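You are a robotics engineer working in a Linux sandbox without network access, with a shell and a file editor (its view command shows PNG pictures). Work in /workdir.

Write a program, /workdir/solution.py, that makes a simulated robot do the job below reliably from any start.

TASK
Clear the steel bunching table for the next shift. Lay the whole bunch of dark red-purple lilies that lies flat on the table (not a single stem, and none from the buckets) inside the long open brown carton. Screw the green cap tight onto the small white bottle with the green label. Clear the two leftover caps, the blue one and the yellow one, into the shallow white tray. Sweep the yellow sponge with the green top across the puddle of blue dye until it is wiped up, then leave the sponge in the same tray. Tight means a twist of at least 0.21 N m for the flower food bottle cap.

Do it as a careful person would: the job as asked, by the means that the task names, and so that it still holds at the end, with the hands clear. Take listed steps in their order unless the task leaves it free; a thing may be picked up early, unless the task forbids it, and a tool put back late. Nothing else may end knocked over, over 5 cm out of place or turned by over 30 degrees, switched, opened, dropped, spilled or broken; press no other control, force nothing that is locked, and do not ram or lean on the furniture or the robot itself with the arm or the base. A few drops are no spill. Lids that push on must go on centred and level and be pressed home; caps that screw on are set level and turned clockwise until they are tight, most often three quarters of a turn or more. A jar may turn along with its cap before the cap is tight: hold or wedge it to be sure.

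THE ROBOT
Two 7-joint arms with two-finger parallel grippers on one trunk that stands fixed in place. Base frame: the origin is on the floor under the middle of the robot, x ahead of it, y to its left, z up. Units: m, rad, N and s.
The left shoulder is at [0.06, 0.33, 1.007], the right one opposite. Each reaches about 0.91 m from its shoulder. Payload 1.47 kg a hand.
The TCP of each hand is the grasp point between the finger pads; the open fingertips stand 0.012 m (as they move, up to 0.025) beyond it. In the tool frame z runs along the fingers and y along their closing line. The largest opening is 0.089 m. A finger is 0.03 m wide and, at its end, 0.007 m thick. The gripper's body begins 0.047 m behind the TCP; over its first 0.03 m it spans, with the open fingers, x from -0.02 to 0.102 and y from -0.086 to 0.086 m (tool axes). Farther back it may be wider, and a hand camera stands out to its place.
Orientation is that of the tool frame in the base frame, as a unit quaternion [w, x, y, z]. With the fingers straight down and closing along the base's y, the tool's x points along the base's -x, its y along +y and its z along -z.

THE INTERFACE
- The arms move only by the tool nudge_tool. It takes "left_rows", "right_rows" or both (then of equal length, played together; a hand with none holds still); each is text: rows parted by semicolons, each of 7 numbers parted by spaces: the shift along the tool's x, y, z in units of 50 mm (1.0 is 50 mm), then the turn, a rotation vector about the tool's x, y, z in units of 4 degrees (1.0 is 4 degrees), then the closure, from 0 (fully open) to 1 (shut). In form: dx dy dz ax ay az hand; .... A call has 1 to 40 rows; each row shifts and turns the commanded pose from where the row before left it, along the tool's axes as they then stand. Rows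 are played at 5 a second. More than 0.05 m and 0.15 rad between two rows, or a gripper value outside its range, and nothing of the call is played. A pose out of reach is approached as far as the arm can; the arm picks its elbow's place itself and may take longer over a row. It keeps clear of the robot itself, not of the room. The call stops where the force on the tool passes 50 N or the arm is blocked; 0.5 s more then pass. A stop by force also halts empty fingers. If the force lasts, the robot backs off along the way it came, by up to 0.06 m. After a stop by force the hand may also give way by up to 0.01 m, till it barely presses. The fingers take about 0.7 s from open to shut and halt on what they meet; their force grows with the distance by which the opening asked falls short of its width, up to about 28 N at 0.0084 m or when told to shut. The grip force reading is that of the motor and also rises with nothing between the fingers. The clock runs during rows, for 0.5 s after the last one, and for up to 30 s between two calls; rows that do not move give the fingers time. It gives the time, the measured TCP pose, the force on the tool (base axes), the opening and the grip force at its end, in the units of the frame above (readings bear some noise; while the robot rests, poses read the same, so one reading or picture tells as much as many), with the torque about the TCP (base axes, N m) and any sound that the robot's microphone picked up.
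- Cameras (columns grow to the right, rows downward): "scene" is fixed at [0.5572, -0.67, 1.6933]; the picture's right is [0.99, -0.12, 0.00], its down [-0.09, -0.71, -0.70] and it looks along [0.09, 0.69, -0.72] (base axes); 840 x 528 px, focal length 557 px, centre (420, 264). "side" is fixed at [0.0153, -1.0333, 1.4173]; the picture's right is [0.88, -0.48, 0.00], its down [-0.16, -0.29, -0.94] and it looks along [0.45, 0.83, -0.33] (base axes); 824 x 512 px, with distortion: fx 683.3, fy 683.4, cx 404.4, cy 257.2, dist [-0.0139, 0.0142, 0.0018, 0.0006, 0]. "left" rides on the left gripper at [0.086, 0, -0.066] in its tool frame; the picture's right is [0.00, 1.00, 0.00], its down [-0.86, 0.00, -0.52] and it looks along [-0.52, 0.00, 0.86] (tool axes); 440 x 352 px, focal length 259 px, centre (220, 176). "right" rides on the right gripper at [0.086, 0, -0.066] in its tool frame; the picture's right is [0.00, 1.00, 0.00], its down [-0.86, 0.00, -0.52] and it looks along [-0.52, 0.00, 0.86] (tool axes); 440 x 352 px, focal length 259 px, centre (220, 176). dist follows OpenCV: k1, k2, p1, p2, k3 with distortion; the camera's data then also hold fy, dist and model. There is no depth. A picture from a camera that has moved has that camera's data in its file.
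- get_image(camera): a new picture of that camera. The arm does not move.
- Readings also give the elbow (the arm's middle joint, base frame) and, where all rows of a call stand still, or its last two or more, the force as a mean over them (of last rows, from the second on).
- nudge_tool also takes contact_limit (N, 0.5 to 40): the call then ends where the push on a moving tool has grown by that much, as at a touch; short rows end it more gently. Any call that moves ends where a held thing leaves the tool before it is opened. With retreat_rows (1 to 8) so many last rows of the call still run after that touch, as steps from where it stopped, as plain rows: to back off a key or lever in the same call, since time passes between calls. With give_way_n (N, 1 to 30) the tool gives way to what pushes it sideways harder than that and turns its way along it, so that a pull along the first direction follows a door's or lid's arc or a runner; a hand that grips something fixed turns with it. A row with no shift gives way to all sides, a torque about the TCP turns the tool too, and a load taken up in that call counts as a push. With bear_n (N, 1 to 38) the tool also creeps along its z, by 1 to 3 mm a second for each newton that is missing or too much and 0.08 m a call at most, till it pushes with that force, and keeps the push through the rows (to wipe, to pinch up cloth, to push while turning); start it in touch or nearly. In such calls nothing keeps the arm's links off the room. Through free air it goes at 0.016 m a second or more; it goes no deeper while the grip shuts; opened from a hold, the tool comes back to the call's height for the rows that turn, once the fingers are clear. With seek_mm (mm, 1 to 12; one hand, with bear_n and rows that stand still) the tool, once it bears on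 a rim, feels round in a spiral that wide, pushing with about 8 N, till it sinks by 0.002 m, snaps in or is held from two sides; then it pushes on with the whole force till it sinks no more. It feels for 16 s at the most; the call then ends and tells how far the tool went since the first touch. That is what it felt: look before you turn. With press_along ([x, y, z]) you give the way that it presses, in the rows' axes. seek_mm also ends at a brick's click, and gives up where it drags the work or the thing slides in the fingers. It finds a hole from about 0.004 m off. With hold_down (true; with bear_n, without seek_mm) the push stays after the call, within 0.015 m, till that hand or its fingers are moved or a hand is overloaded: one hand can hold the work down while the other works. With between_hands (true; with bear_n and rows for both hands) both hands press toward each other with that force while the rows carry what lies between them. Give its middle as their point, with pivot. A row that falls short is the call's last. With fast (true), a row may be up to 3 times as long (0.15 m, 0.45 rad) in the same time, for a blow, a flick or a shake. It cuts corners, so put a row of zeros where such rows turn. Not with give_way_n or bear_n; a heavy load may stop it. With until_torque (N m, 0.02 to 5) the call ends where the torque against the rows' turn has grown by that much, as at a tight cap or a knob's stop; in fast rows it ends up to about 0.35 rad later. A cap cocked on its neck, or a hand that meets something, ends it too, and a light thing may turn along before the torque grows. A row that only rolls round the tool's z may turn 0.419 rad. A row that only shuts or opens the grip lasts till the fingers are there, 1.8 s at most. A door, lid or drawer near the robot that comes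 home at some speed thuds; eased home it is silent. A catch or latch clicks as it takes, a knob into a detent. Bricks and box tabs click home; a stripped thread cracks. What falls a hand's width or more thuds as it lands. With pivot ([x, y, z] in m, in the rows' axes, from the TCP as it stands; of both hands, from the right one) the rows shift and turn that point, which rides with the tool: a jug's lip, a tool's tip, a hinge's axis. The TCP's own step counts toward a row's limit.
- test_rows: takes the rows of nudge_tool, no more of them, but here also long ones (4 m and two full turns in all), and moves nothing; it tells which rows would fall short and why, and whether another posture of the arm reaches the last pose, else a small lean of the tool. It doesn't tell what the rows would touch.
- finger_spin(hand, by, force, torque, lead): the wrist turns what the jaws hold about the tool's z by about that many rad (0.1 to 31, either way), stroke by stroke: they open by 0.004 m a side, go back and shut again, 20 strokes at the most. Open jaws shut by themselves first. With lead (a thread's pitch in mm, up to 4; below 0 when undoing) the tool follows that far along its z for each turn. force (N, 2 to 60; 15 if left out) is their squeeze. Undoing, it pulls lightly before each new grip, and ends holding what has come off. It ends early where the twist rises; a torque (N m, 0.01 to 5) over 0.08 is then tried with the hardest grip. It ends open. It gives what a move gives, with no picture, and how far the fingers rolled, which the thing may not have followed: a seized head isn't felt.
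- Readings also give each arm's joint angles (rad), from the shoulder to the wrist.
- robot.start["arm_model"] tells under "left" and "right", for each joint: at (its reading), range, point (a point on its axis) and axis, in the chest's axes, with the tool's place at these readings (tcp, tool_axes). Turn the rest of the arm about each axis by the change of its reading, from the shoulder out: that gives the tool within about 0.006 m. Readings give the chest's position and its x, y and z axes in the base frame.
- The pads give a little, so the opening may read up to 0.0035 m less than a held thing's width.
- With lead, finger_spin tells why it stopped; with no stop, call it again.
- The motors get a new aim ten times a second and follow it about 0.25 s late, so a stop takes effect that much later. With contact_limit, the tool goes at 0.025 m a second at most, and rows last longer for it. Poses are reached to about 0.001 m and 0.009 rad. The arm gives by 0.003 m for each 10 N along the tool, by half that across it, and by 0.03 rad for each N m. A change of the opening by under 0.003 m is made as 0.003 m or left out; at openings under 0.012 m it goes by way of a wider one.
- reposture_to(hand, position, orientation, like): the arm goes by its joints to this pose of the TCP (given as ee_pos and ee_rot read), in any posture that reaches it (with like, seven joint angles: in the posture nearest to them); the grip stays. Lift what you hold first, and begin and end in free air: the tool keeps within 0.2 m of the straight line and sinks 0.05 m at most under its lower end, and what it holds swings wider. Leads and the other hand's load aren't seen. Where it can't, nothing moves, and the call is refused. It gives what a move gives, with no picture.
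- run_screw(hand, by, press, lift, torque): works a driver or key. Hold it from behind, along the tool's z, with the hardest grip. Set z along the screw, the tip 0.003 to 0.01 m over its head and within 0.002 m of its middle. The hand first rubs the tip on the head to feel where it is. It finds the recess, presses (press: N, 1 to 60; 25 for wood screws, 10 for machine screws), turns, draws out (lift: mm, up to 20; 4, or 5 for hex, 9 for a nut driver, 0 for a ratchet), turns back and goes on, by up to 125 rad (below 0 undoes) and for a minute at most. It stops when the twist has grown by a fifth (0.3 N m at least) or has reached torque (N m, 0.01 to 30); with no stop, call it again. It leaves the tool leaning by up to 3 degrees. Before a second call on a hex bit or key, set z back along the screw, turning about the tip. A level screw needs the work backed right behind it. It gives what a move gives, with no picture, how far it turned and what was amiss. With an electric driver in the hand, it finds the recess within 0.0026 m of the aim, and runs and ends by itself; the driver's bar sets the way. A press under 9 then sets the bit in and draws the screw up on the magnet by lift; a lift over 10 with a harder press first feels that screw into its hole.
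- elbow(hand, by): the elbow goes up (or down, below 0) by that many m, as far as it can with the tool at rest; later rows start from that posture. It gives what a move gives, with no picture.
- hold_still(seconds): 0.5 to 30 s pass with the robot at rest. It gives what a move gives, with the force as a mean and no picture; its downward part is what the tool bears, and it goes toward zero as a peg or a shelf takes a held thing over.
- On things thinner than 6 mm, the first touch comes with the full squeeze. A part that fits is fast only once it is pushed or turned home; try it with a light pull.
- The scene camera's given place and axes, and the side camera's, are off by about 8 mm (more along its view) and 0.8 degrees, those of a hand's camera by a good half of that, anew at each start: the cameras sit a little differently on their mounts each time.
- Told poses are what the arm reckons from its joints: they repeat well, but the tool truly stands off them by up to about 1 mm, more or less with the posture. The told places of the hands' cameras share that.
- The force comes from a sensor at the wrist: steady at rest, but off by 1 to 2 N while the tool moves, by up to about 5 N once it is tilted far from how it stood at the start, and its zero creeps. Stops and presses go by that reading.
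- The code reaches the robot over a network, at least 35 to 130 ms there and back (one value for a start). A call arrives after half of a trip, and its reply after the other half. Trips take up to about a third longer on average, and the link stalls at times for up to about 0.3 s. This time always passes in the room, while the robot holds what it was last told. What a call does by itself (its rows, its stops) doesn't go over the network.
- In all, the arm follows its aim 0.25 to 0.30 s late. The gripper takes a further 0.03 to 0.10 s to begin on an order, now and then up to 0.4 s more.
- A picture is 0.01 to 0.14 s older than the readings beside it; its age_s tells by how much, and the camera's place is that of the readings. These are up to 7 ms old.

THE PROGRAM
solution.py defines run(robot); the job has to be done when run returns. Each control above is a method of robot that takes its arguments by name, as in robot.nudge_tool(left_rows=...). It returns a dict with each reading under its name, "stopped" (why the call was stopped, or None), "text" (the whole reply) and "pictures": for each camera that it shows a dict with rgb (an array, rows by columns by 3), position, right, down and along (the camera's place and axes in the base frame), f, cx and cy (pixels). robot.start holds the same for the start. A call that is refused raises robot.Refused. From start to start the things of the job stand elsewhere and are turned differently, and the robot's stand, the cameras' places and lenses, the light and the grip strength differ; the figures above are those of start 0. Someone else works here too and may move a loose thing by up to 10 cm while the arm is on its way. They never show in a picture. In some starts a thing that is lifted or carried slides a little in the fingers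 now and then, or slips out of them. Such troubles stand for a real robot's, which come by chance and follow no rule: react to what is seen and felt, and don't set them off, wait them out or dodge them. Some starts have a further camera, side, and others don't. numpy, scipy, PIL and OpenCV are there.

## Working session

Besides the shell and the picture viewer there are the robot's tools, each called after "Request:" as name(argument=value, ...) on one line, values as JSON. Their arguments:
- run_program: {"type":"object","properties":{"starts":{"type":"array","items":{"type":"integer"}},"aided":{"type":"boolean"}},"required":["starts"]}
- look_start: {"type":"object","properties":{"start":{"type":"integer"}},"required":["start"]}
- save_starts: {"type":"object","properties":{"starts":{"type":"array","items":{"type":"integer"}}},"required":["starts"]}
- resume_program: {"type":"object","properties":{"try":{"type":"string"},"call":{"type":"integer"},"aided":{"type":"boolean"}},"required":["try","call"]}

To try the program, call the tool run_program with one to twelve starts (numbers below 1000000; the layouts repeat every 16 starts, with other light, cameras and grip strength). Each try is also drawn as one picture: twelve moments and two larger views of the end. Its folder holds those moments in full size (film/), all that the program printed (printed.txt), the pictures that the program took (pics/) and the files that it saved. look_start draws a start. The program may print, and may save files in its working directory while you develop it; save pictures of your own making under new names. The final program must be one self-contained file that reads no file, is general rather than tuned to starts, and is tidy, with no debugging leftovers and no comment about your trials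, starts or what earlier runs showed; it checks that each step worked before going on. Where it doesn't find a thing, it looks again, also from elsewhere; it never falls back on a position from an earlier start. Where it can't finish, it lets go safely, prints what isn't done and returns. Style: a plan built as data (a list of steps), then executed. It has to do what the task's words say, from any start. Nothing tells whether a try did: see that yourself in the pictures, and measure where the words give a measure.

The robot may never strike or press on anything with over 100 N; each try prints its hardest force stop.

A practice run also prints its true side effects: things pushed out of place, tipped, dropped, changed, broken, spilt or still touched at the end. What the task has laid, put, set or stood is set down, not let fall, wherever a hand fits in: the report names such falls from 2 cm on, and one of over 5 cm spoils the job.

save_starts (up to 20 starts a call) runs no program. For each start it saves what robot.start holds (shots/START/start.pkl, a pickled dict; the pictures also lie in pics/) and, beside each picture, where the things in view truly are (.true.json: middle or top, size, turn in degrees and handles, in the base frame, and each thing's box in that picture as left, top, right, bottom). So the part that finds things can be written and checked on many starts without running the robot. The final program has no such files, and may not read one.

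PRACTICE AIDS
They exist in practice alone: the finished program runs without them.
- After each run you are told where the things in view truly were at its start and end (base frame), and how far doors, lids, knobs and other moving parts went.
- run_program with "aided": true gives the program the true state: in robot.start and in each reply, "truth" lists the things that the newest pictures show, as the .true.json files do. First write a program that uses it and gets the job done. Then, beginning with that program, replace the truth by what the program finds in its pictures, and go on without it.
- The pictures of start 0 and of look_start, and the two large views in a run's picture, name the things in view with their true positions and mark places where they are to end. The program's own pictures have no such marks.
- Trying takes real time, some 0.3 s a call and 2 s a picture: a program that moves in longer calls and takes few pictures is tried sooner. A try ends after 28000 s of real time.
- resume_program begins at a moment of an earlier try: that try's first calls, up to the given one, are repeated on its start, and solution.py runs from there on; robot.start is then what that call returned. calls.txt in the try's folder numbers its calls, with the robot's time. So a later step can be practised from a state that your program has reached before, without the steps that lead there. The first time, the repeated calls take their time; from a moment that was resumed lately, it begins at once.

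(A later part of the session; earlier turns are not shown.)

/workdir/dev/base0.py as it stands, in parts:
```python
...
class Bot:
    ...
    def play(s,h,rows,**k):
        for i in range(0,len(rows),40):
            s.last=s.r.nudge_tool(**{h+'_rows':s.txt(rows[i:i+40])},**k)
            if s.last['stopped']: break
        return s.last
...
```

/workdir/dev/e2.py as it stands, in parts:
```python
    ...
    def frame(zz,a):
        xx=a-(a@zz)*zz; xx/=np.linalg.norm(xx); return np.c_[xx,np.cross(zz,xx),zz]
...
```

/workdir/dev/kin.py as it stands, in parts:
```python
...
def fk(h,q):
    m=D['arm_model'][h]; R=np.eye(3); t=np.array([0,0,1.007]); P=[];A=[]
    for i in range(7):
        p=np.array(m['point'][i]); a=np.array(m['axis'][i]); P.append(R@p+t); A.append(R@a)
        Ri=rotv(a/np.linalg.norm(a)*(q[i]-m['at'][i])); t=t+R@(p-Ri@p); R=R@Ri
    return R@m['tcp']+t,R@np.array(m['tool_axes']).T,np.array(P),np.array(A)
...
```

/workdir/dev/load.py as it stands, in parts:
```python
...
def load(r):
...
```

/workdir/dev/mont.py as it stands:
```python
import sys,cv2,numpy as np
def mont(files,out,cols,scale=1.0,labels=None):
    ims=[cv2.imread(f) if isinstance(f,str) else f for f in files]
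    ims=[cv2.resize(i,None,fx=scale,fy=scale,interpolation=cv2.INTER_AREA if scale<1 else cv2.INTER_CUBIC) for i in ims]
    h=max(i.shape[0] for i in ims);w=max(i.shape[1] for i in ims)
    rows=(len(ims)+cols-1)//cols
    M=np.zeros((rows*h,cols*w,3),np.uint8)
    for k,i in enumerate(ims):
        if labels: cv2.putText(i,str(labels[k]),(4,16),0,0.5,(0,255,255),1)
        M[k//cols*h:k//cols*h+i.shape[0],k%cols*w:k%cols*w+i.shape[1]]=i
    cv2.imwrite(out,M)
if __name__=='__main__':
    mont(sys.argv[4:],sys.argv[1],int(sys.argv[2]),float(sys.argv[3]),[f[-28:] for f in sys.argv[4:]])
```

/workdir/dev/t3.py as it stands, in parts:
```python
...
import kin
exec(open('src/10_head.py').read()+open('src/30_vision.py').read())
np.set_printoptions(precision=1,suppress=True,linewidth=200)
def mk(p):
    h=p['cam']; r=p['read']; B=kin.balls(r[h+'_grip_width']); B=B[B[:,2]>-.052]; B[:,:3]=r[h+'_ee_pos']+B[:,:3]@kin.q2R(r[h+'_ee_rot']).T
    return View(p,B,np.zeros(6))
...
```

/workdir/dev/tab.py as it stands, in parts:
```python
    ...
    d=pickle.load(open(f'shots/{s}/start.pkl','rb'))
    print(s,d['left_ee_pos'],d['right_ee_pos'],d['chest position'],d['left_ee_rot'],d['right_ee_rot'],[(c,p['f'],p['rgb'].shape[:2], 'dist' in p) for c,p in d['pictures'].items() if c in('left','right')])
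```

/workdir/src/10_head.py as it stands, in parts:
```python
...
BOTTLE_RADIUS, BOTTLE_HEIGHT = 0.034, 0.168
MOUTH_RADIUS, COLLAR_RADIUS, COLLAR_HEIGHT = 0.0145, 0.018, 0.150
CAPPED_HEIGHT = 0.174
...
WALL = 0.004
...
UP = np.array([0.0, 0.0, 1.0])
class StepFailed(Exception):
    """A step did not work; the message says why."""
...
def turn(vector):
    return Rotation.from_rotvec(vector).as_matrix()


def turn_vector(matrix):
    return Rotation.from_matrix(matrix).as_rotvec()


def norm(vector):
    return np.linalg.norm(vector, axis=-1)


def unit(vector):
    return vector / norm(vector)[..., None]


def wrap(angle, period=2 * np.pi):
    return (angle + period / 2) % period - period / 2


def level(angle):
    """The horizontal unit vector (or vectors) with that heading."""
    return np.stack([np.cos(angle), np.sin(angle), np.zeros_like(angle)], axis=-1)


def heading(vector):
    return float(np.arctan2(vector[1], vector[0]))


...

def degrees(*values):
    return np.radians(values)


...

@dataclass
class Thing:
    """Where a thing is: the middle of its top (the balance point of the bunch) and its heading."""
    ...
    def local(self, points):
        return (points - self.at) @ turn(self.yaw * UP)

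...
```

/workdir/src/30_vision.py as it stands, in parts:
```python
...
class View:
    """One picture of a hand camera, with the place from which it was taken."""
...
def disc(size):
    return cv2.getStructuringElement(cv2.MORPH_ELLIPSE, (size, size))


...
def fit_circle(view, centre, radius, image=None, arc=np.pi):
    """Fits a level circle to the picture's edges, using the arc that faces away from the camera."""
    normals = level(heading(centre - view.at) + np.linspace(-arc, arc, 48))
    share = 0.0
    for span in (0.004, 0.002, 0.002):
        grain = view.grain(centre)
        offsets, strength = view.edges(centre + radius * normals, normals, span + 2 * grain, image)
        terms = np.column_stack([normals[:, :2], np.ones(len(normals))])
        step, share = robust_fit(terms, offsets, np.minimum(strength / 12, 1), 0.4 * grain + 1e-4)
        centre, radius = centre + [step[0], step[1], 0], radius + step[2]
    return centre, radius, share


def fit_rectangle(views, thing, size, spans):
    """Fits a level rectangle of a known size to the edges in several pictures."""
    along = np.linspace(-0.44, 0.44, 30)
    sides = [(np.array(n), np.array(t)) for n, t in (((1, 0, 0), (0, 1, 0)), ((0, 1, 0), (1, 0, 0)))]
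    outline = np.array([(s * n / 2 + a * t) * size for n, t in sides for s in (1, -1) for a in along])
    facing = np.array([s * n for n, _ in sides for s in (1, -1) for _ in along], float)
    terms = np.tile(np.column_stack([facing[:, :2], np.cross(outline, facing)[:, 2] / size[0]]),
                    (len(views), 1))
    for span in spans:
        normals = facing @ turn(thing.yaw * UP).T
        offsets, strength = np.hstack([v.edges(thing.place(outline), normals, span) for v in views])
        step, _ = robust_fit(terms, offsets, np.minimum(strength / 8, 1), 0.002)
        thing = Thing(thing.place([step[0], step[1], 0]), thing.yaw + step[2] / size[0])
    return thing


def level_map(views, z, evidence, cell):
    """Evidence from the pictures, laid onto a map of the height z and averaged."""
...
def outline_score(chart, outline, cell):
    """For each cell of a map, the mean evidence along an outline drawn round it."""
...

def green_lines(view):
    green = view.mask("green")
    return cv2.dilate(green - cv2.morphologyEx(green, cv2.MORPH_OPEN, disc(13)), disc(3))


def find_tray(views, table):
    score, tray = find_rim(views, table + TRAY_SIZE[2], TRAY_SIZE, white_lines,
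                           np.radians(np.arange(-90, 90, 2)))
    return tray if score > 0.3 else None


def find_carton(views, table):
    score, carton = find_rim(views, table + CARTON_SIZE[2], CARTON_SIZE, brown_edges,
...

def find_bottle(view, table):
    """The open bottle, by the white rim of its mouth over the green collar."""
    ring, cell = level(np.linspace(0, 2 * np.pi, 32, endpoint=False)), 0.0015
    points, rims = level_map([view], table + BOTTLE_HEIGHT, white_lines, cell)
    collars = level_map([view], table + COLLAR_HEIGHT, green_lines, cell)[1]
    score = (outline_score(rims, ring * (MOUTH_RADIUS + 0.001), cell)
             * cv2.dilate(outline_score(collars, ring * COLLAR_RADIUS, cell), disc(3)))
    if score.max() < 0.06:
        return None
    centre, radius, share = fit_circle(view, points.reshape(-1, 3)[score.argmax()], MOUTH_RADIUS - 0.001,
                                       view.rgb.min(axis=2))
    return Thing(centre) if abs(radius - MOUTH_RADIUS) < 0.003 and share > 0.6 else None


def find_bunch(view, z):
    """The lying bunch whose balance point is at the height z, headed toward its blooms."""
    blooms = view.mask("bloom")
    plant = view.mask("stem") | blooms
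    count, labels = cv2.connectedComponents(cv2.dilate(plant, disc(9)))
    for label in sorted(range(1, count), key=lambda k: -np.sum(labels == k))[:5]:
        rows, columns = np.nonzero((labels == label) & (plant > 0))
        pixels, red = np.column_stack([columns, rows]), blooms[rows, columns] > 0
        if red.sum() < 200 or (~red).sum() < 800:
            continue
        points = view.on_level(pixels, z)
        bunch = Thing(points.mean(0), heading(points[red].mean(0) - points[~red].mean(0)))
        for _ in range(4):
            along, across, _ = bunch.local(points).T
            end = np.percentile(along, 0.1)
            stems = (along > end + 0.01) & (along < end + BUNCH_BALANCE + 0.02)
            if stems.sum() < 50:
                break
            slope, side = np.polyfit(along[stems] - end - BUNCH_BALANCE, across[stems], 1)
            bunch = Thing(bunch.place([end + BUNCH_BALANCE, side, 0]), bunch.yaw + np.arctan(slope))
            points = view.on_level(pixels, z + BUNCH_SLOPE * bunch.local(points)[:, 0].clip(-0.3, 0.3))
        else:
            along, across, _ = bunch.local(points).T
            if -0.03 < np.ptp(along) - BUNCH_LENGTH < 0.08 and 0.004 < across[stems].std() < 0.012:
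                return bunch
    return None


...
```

View /workdir/out/a.png

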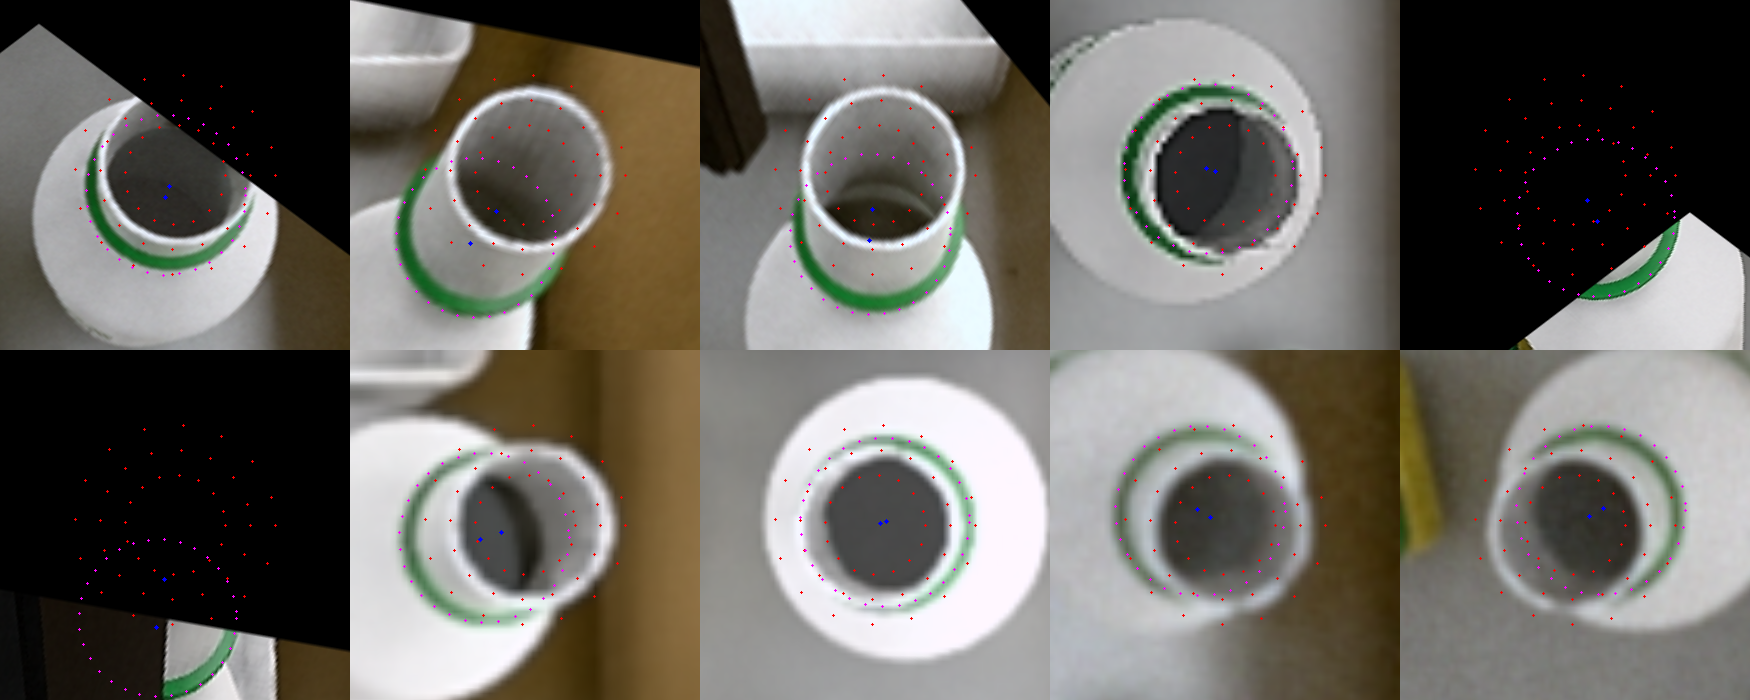

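View /workdir/out/b.png

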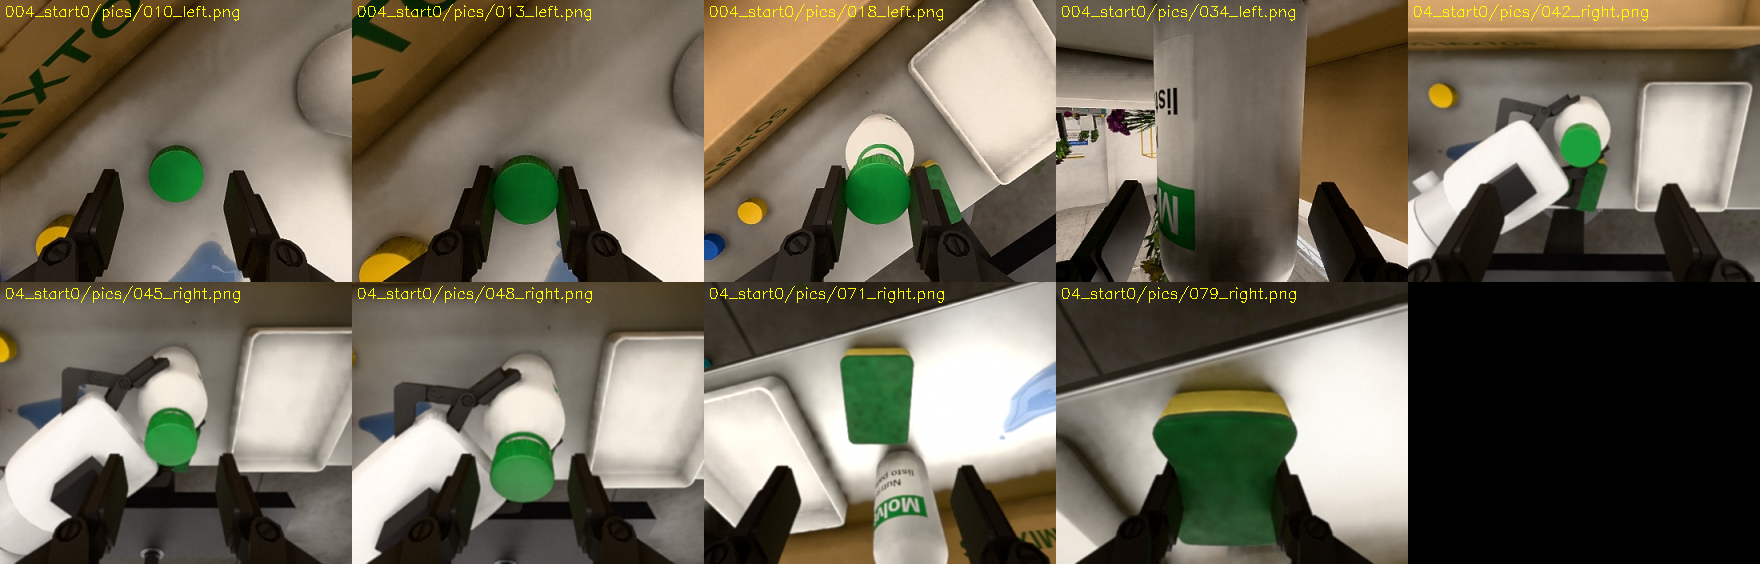

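```bash
cd /workdir; python3 - <<'E'
import re
s=open('src/10_head.py').read()
a=s.index('def degrees('); b=s.index('@dataclass\nclass Thing')
s=s[:a]+'''def angles(first, last, step):
    """From first to last degrees, in rad."""
    return np.radians(np.arange(first, last + 1e-6, step))


# A pose is [x, y, z, spin, lean x, lean y]: the fingers point down with the tool's x at the
# heading spin, and are then swung out by the lean's length (rad) in the lean's direction.

def axes_of(poses):
    x = level(poses[..., 3])
    down = np.broadcast_to(-UP, x.shape)
    swing = np.stack([poses[..., 5], -poses[..., 4], np.zeros_like(poses[..., 4])], axis=-1)
    return turn(swing) @ np.stack([x, np.cross(down, x), down], axis=-1)


def pose_of(position, axes):
    z = axes[:, 2]
    lean = np.arccos(np.clip(-z[2], -1, 1)) * level(heading(z))
    return np.array([*position, heading(turn(np.cross(UP, lean)) @ axes[:, 0]), *lean[:2]])


def pose_at(point, spin, tilt=0.0, depth=0.0, toward=None):
    """The pose that has point at that depth beyond the TCP; it leans along spin unless told."""
    pose = np.array([*point, spin, *(tilt * level(spin if toward is None else toward)[:2])])
    return shifted(pose, -depth * axes_of(pose)[:, 2])


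def shifted(poses, shift):
    return poses + np.concatenate([shift, np.zeros_like(shift)], axis=-1)


def raised(poses, height):
    return shifted(poses, height * UP)


def travel(change):
    """The size of a change of pose, with turns counted by the way of the hand's outer parts."""
    return np.maximum(norm(change[..., :3]), 0.25 * (abs(change[..., 3]) + norm(change[..., 4:])))


def path_through(poses, step):
    """Poses at most a step apart along the straight legs between these, without the first."""
    return np.concatenate([np.linspace(a, b, int(travel(b - a) / step) + 2)[1:]
                           for a, b in zip(poses, poses[1:])])


'''+s[b:]
s=s.replace('0.0145, 0.018, 0.150','0.0148, 0.0175, 0.150')
open('src/10_head.py','w').write(s)
s=open('src/30_vision.py').read()
a=s.index('def green_lines'); b=s.index('def find_tray')
s=s[:a]+'''def green_lines(view):
    red, green, blue = np.moveaxis(cv2.GaussianBlur(view.rgb, (0, 0), 0.7), 2, 0)
    greenness = np.maximum(green - np.maximum(red, blue), 0)
    ridge = cv2.morphologyEx(greenness, cv2.MORPH_TOPHAT, disc(15))
    return cv2.dilate(np.clip(ridge / 14 - 0.3, 0, 1), disc(3))


def whiteness(view):
    return view.rgb.min(axis=2)


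'''+s[b:]
a=s.index('def find_bottle'); b=s.index('def find_bunch')
s=s[:a]+'''def find_bottle(view, table):
    """The open bottle, by the white rim round its darker mouth, over the green collar."""
    ring, cell = level(angles(0, 350, 10)), 0.0015
    points, white = level_map([view], table + BOTTLE_HEIGHT, whiteness, cell)
    collars = level_map([view], table + COLLAR_HEIGHT, green_lines, cell)[1]
    rim, inside = (outline_score(white, ring * (MOUTH_RADIUS + r), cell) for r in (0.001, -0.004))
    collar = cv2.dilate(outline_score(collars, ring * COLLAR_RADIUS, cell), disc(3))
    score = (rim - inside) / (rim + 40) * collar
    if score.max() < 0.07:
        return None
    guess = points.reshape(-1, 3)[score.argmax()]
    centre, radius, share = fit_circle(view, guess, MOUTH_RADIUS, whiteness(view))
    return Thing(centre) if abs(radius - MOUTH_RADIUS) < 0.003 and share > 0.5 else None


'''+s[b:]
s=s.replace('for span in (0.004, 0.002, 0.002):','for span in (0.003, 0.0015, 0.0015):')
open('src/30_vision.py','w').write(s)
E
sed -i '/print(.  tray/d; /print(.  sponge/d' dev/t3.py; python3 dev/t3.py | grep bottle
cat > src/40_motion.py <<'E'
# ---------------------------------------------------------------- clearance

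OPEN = 0.089
FULL_STRETCH = 0.649        # from the shoulder to the wrist
WRIST_BACK, WRIST_ASIDE = 0.247, 0.076
SPIN_LIMIT = np.radians(125)
CAMERA_AT, CAMERA_CLEAR_RAY = np.array([0.086, 0, -0.066]), np.array([-0.34, 0, 0.94])


def fingertip(width):
    """How far the fingertips stand beyond the TCP at that opening."""
    return np.sqrt(0.055 ** 2 - (width / 2 - 0.009) ** 2) - 0.030


def finger_balls(width):
    """The fingers as balls [x, y, z, radius] in the tool frame."""
    y, z = width / 2, fingertip(width)
    one = [(x, y + r, z - back, r)
           for back, r, xs in ((0.004, 0.004, (-0.012, 0, 0.012)), (0.014, 0.004, (-0.012, 0.012)),
                               (0.024, 0.005, (-0.011, 0, 0.011)), (0.036, 0.008, (-0.008, 0.008)))
           for x in xs]
    one += [(0, y + 0.014, z - 0.050, 0.015), (0, y + 0.026, z - 0.061, 0.015)]
    return np.concatenate([one, np.multiply(one, (1, -1, 1, 1))])


def hand_balls(width):
    """The whole hand, with its camera, as balls in the tool frame."""
    side = [(0, width / 4 + 0.03, fingertip(width) / 2 - 0.076, 0.016), (0, 0.028, -0.067, 0.022),
            (0, 0.025, -0.090, 0.028), (0, 0.018, -0.115, 0.033), (0, 0.008, -0.140, 0.038),
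            (0, 0.012, -0.165, 0.038), (-0.042, 0.008, -0.095, 0.016), (-0.042, 0.008, -0.11, 0.016)]
    middle = [(0, 0, -0.067, 0.022), (0, 0, -0.2, 0.04), (0, 0, -0.24, 0.048),
              (0.092, 0, -0.076, 0.019), (0.07, 0, -0.098, 0.012), (0.05, 0, -0.117, 0.012)]
    return np.concatenate([finger_balls(width), side, np.multiply(side, (1, -1, 1, 1)), middle])


@dataclass
class Block:
    """An upright prism with a rounded rectangle for its plan; if hollow, only its walls."""
    top: Thing
    half: tuple = (0.0, 0.0)
    rounding: float = 0.0
    height: float = 2.0
    hollow: bool = False

    def plan_distance(self, points):
        beyond = abs(self.top.local(points)[..., :2]) - self.half
        outside = norm(np.maximum(beyond, 0)) + np.minimum(beyond.max(-1), 0) - self.rounding
        return abs(outside + WALL / 2) - WALL / 2 if self.hollow else outside

    def distance(self, points):
        aside = self.plan_distance(points)
        above = abs(points[..., 2] - self.top.at[2] + self.height / 2) - self.height / 2
        return np.hypot(aside.clip(0), above.clip(0)) + np.maximum(aside, above).clip(None, 0)


def gaps(blocks, centres, radii):
    """The distance of each ball from the nearest block."""
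    return np.min([block.distance(centres) for block in blocks], axis=0) - radii


# ---------------------------------------------------------------- moving

class Arm:
    """One arm with its hand and camera."""

    def __init__(self, job, side):
        self.job, self.side = job, side
        self.sign = 1 if side == "left" else -1
        start = job.robot.start
        self.shoulder = np.add(start["chest position"], start["arm_model"][side]["point"][0])
        self.asked_width = OPEN
        self.holding = None             # the name of what it carries
        self.load = np.zeros((0, 4))    # and that thing as balls in the tool frame
        self.mount = np.zeros(6)
        self.rest = pose_at(self.shoulder + [0.34, 0.12 * self.sign, 0.21], 0.0, np.radians(38))

    def read(self, name):
        return np.array(self.job.readings[f"{self.side}_{name}"], float)

    @property
    def pose(self):
        w, x, y, z = self.read("ee_rot")
        return self.unwound(pose_of(self.read("ee_pos"), Rotation.from_quat([x, y, z, w]).as_matrix()))

    @property
    def other(self):
        return self.job.right if self.side == "left" else self.job.left

    def bearing(self, points):
        return np.arctan2(points[..., 1] - self.shoulder[1], points[..., 0] - self.shoulder[0])

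    def twist(self, poses):
        """The spin, counted from the direction in which the arm reaches."""
        return wrap(poses[..., 3] - self.bearing(poses))

    def unwound(self, poses):
        """The same poses, with the spin on the turn that the last joint can follow."""
        poses = np.array(poses, float)
        poses[..., 3] = self.bearing(poses) + self.twist(poses)
        return poses

    def wrist(self, poses):
        z = axes_of(poses)[..., 2]
        behind = poses[..., :3] - WRIST_BACK * z
        out = behind - self.shoulder
        return behind - WRIST_ASIDE * unit(out - z * np.sum(out * z, axis=-1, keepdims=True))

    def slack(self, poses):
        """How far the arm is from being stretched straight."""
        return FULL_STRETCH - norm(self.wrist(poses) - self.shoulder)

    def within_reach(self, poses, slack=0.02):
        """The poses, drawn toward the shoulder at their height as far as needed."""
        for _ in range(3):
            inward = unit((self.shoulder - self.wrist(poses)) * (1, 1, 0))
            poses = shifted(poses, inward * np.maximum(slack - self.slack(poses), 0)[..., None])
        return poses

    def body(self, poses, width=None, load=None):
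        """Centres and radii of balls for the hand, its load, the wrist and the forearm."""
        balls = np.concatenate([hand_balls(float(self.read("grip_width")) if width is None else width),
                                self.load if load is None else load])
        poses = np.atleast_2d(poses)
        hand = poses[:, None, :3] + balls[:, :3] @ np.swapaxes(axes_of(poses), 1, 2)
        wrist = self.wrist(poses)[:, None]
        elbow = (wrist + self.shoulder) / 2 + 0.1 * UP
        forearm = wrist + (elbow - wrist) * np.array([[0.0], [0.25], [0.5]])
        return np.concatenate([hand, forearm], axis=1), np.append(balls[:, 3], [0.06] * 3)

    def clearance(self, poses, blocks, width=None, load=None):
        return gaps(blocks, *self.body(poses, width, load)).min(axis=1)

    def play(self, rows, **options):
        """Plays rows of shifts (m) and turns (rad) in the tool frame; gives why it stopped, if so."""
        closure = np.clip(1 - self.asked_width / OPEN, 0, 1)
        lines = [" ".join(f"{v:.5f}" for v in (*row[:3] / 0.05, *np.degrees(row[3:]) / 4, closure))
                 for row in rows]
        for first in range(0, len(lines), 40):
            text = "; ".join(lines[first:first + 40])
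            stopped = self.job.call("nudge_tool", **{f"{self.side}_rows": text}, **options)["stopped"]
            if stopped:
                return stopped
        return None

    def follow(self, poses, step=0.03, **options):
        """Goes through the poses in straight legs; gives why it stopped, if so."""
        here = self.pose
        path = np.vstack([here, path_through([here, *self.unwound(poses)], step)])
        axes = axes_of(path)
        shifts = np.einsum("nij,ni->nj", axes[:-1], np.diff(path[:, :3], axis=0))
        return self.play(np.hstack([shifts, turn_vector(np.swapaxes(axes[:-1], 1, 2) @ axes[1:])]), **options)

    def move(self, *poses, step=0.03, **options):
        """As follow, where nothing should stop the hand."""
        stopped = self.follow(poses, step, **options)
        if stopped or norm(self.pose[:3] - poses[-1][:3]) > 0.008:
            raise StepFailed(f"the {self.side} hand did not get there: {stopped or 'it fell short'}")

    def route(self, goal, blocks, margin):
        """The cheapest of many paths to the goal that keeps the margin; loads travel low."""
        ends = np.array([self.pose, self.unwound(goal)])
        random = np.random.default_rng(0)
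        shares = np.sort(random.uniform(-0.2, 1.2, (2500, 2, 1)).clip(0, 1), axis=1)
        detours = random.normal(size=(2500, 2, 6)) * 0.5 + random.normal(size=(2500, 1, 6))
        detours *= np.linspace(0, 1, 2500)[:, None, None] * [0.1, 0.1, 0.15, 0.5, 0.1, 0.1]
        detours[..., 2] = abs(detours[..., 2]) * random.uniform(0, 1, (2500, 1))
        routes = np.concatenate([np.tile(ends[0], (2500, 1, 1)),
                                 self.within_reach((ends[0] + shares * (ends[1] - ends[0]) + detours)
                                                   .reshape(-1, 6)).reshape(-1, 2, 6),
                                 np.tile(ends[1], (2500, 1, 1))], axis=1)
        legs = np.diff(routes, axis=1)
        cost = (norm(legs[..., :3]) + 0.1 * norm(legs[..., 3:])).sum(1)
        if self.holding:
            cost += 2 * routes[:, 1:3, 2].sum(1) - 2 * routes[..., 0].min(1)
        room, slack = self.clearance(ends, blocks), self.slack(ends)
        others, other_radii = self.other.body(self.other.pose)
        for route in routes[np.argsort(cost)]:
            path = path_through(route, 0.018 if self.holding else 0.03)
            away = norm(path[:, None, :3] - ends[:, :3])
            path = self.within_reach(path, np.minimum(0.015, (slack + 0.1 * away).min(1)))
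            needed = np.minimum(margin, (room + 0.2 * away).min(1)) - 0.002
            centres, radii = self.body(path)
            if (abs(path[:, 3] - self.bearing(path)).max() < np.pi - 0.1
                    and np.all(gaps(blocks, centres, radii).min(1) > needed)
                    and (norm(centres[:, :, None] - others) - radii[:, None] - other_radii).min() > 0.012):
                return path
        raise StepFailed(f"there is no clear way for the {self.side} hand")

    def go(self, goal, margin=0.02, blocks=None):
        """Goes to a pose in free air, round whatever is in the way."""
        if travel(self.unwound(goal) - self.pose) > 0.003:
            self.move(*self.route(goal, blocks or self.job.blocks(), margin), step=0.035)

    def park(self):
        if travel(self.rest - self.pose) > 0.02:
            self.go(self.rest, margin=0.03)

    def grip(self, width):
        """Asks for an opening and gives the one that results."""
        self.asked_width = width
        self.play(np.zeros((2, 6)))
        return float(self.read("grip_width"))

    def take_up(self, name, balls):
        """Notes that the hand now carries a thing, given as balls in the base frame."""
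        pose = self.pose
        self.holding = name
        self.load = np.column_stack([(balls[:, :3] - pose[:3]) @ axes_of(pose), balls[:, 3]])

    def load_middle(self):
        pose = self.pose
        return pose[:3] + axes_of(pose) @ self.load[:, :3].mean(0)

    def let_go(self, width):
        self.grip(width)
        self.holding, self.load = None, np.zeros((0, 4))

    def look(self, past_fingers=True):
        """A new picture; the fingers are masked unless what they hold is to be seen."""
        picture = self.job.robot.get_image(camera=self.side)["pictures"][self.side]
        pose, fingers = self.pose, finger_balls(float(self.read("grip_width")))
        fingers[:, :3] = pose[:3] + fingers[:, :3] @ axes_of(pose).T
        return View(picture, fingers if past_fingers else [], self.mount)

    def viewpoint(self, target, distance, spin=0.0, tilt=np.radians(25), toward=None):
        """A pose within reach from which the camera sees the target clear of the fingers."""
        pose = pose_at(target, spin, tilt, toward=toward)
        return self.within_reach(shifted(pose, -axes_of(pose) @ (CAMERA_AT + distance * CAMERA_CLEAR_RAY)))


E
python3 dev/mont.py out/a.png 4 1 $(ls runs/004_start0/pics/*scene.png | tail -4) && python3 -c "
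import cv2,numpy as np
a=cv2.imread('/workdir/out/a.png'); cv2.imwrite('/workdir/out/a.png',cv2.resize(np.hstack([a[200:400,840*k+290:840*k+470] for k in range(4)]),None,fx=2,fy=2))"
```

```text
  bottle [0, 0, 0, 0, 0, 0, 0, 0, [0.5, -0.8], [-0.5, -0.4], 0, 0, 0, 0]
  bottle [0, 0, 0, [0.3, 0.3], 0, 0, 0, 0, [-0.4, 0.2], [0.5, 0.1], 0, 0, 0, 0]
  bottle [[0.6, -1.0], 0, 0, 0, 0, 0, 0, 0, [0.2, 0.9], 0, 0, 0, 0, 0]
  bottle [0, 0, 0, 0, 0, 0, 0, 0, [0.2, 0.6], [-0.9, 1.1], 0, 0, 0, 0]
  bottle [[0.5, 1.8], 0, [1.7, -0.4], 0, 0, 0, 0, 0, [1.5, -0.4], [-0.0, -0.9], 0, 0, 0, 0]
  bottle [0, 0, 0, 0, 0, 0, 0, 0, [0.7, 0.2], [1.3, 0.1], 0, 0, 0, 0]
  bottle [0, 0, [1.6, -1.2], 0, 0, 0, 0, 0, [1.8, -1.1], [0.5, -0.3], 0, [0.8, -2.2], [0.7, -1.1], [1.6, -1.4]]
  bottle [[0.0, 2.2], 0, [0.3, -1.5], 0, 0, 0, 0, 0, [-0.0, -0.1], [-0.7, -0.6], 0, 0, 0, 0]
```

View /workdir/out/a.png

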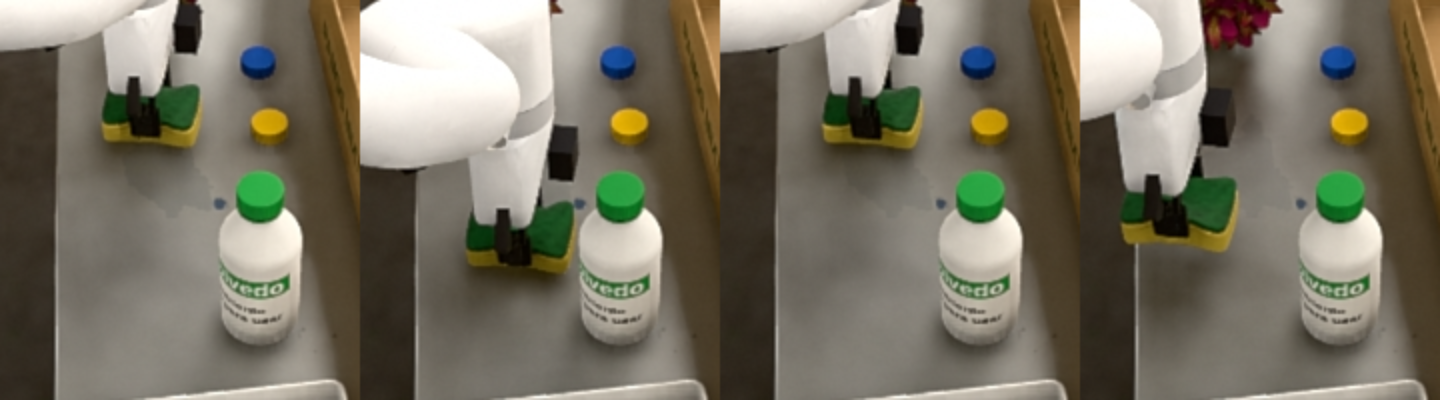

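```bash
cd /workdir; ls -la . src dev runs
```

```text
.:
total 44
drwxr-xr-x  9 agent agent 4096 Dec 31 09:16 .
drwxr-xr-x 22 root  root  4096 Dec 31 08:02 ..
drwxr-xr-x  2 agent agent 4096 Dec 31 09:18 dev
drwxr-xr-x  2 agent agent 4096 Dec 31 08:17 out
drwxr-xr-x  2 agent agent 4096 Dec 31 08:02 pics
drwxr-xr-x 18 agent agent 4096 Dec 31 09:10 runs
drwxr-xr-x 22 agent agent 4096 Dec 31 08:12 shots
-rw-r--r--  1 agent agent 3916 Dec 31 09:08 solution.py
drwxr-xr-x  2 agent agent 4096 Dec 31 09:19 src
drwxr-xr-x  3 agent agent 4096 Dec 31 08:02 start0

dev:
total 64
drwxr-xr-x 2 agent agent 4096 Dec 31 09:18 .
drwxr-xr-x 9 agent agent 4096 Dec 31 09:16 ..
-rw-r--r-- 1 agent agent 2790 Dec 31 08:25 base0.py
-rw-r--r-- 1 agent agent 1998 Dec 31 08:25 e1.py
-rw-r--r-- 1 agent agent 4033 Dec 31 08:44 e2.py
-rw-r--r-- 1 agent agent 1029 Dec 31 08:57 e3.py
-rw-r--r-- 1 agent agent 1126 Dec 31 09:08 e4.py
-rw-r--r-- 1 agent agent 1826 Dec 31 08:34 grip_geom.py
-rw-r--r-- 1 agent agent 1737 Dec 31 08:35 kin.py
-rw-r--r-- 1 agent agent  834 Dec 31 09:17 load.py
-rw-r--r-- 1 agent agent  736 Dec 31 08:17 mont.py
-rw-r--r-- 1 agent agent 1162 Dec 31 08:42 t1.py
-rw-r--r-- 1 agent agent 1253 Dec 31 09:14 t2.py
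-rw-r--r-- 1 agent agent 1512 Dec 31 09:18 t3.py
-rw-r--r-- 1 agent agent  984 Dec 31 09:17 t4.py
-rw-r--r-- 1 agent agent  647 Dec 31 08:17 tab.py

runs:
total 72
drwxr-xr-x 18 agent agent 4096 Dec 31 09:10 .
drwxr-xr-x  9 agent agent 4096 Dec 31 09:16 ..
drwxr-xr-x  4 agent agent 4096 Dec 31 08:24 002_start0
drwxr-xr-x  4 agent agent 4096 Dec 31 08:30 003_start0
drwxr-xr-x  4 agent agent 4096 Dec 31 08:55 004_start0
drwxr-xr-x  4 agent agent 4096 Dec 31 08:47 004_start11
drwxr-xr-x  4 agent agent 4096 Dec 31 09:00 005_start0
drwxr-xr-x  4 agent agent 4096 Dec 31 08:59 005_start1
drwxr-xr-x  4 agent agent 4096 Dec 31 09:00 005_start11
drwxr-xr-x  4 agent agent 4096 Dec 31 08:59 005_start2
drwxr-xr-x  4 agent agent 4096 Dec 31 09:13 006_start1
drwxr-xr-x  4 agent agent 4096 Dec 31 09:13 006_start11
drwxr-xr-x  4 agent agent 4096 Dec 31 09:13 006_start12
drwxr-xr-x  4 agent agent 4096 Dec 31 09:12 006_start13
drwxr-xr-x  4 agent agent 4096 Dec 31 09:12 006_start14
drwxr-xr-x  4 agent agent 4096 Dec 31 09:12 006_start15
drwxr-xr-x  4 agent agent 4096 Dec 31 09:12 006_start4
drwxr-xr-x  4 agent agent 4096 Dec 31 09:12 006_start6

src:
total 44
drwxr-xr-x 2 agent agent  4096 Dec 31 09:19 .
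drwxr-xr-x 9 agent agent  4096 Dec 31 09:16 ..
-rw-r--r-- 1 agent agent  4195 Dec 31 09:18 10_head.py
-rw-r--r-- 1 agent agent 14798 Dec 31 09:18 30_vision.py
-rw-r--r-- 1 agent agent 11150 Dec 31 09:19 40_motion.py
```

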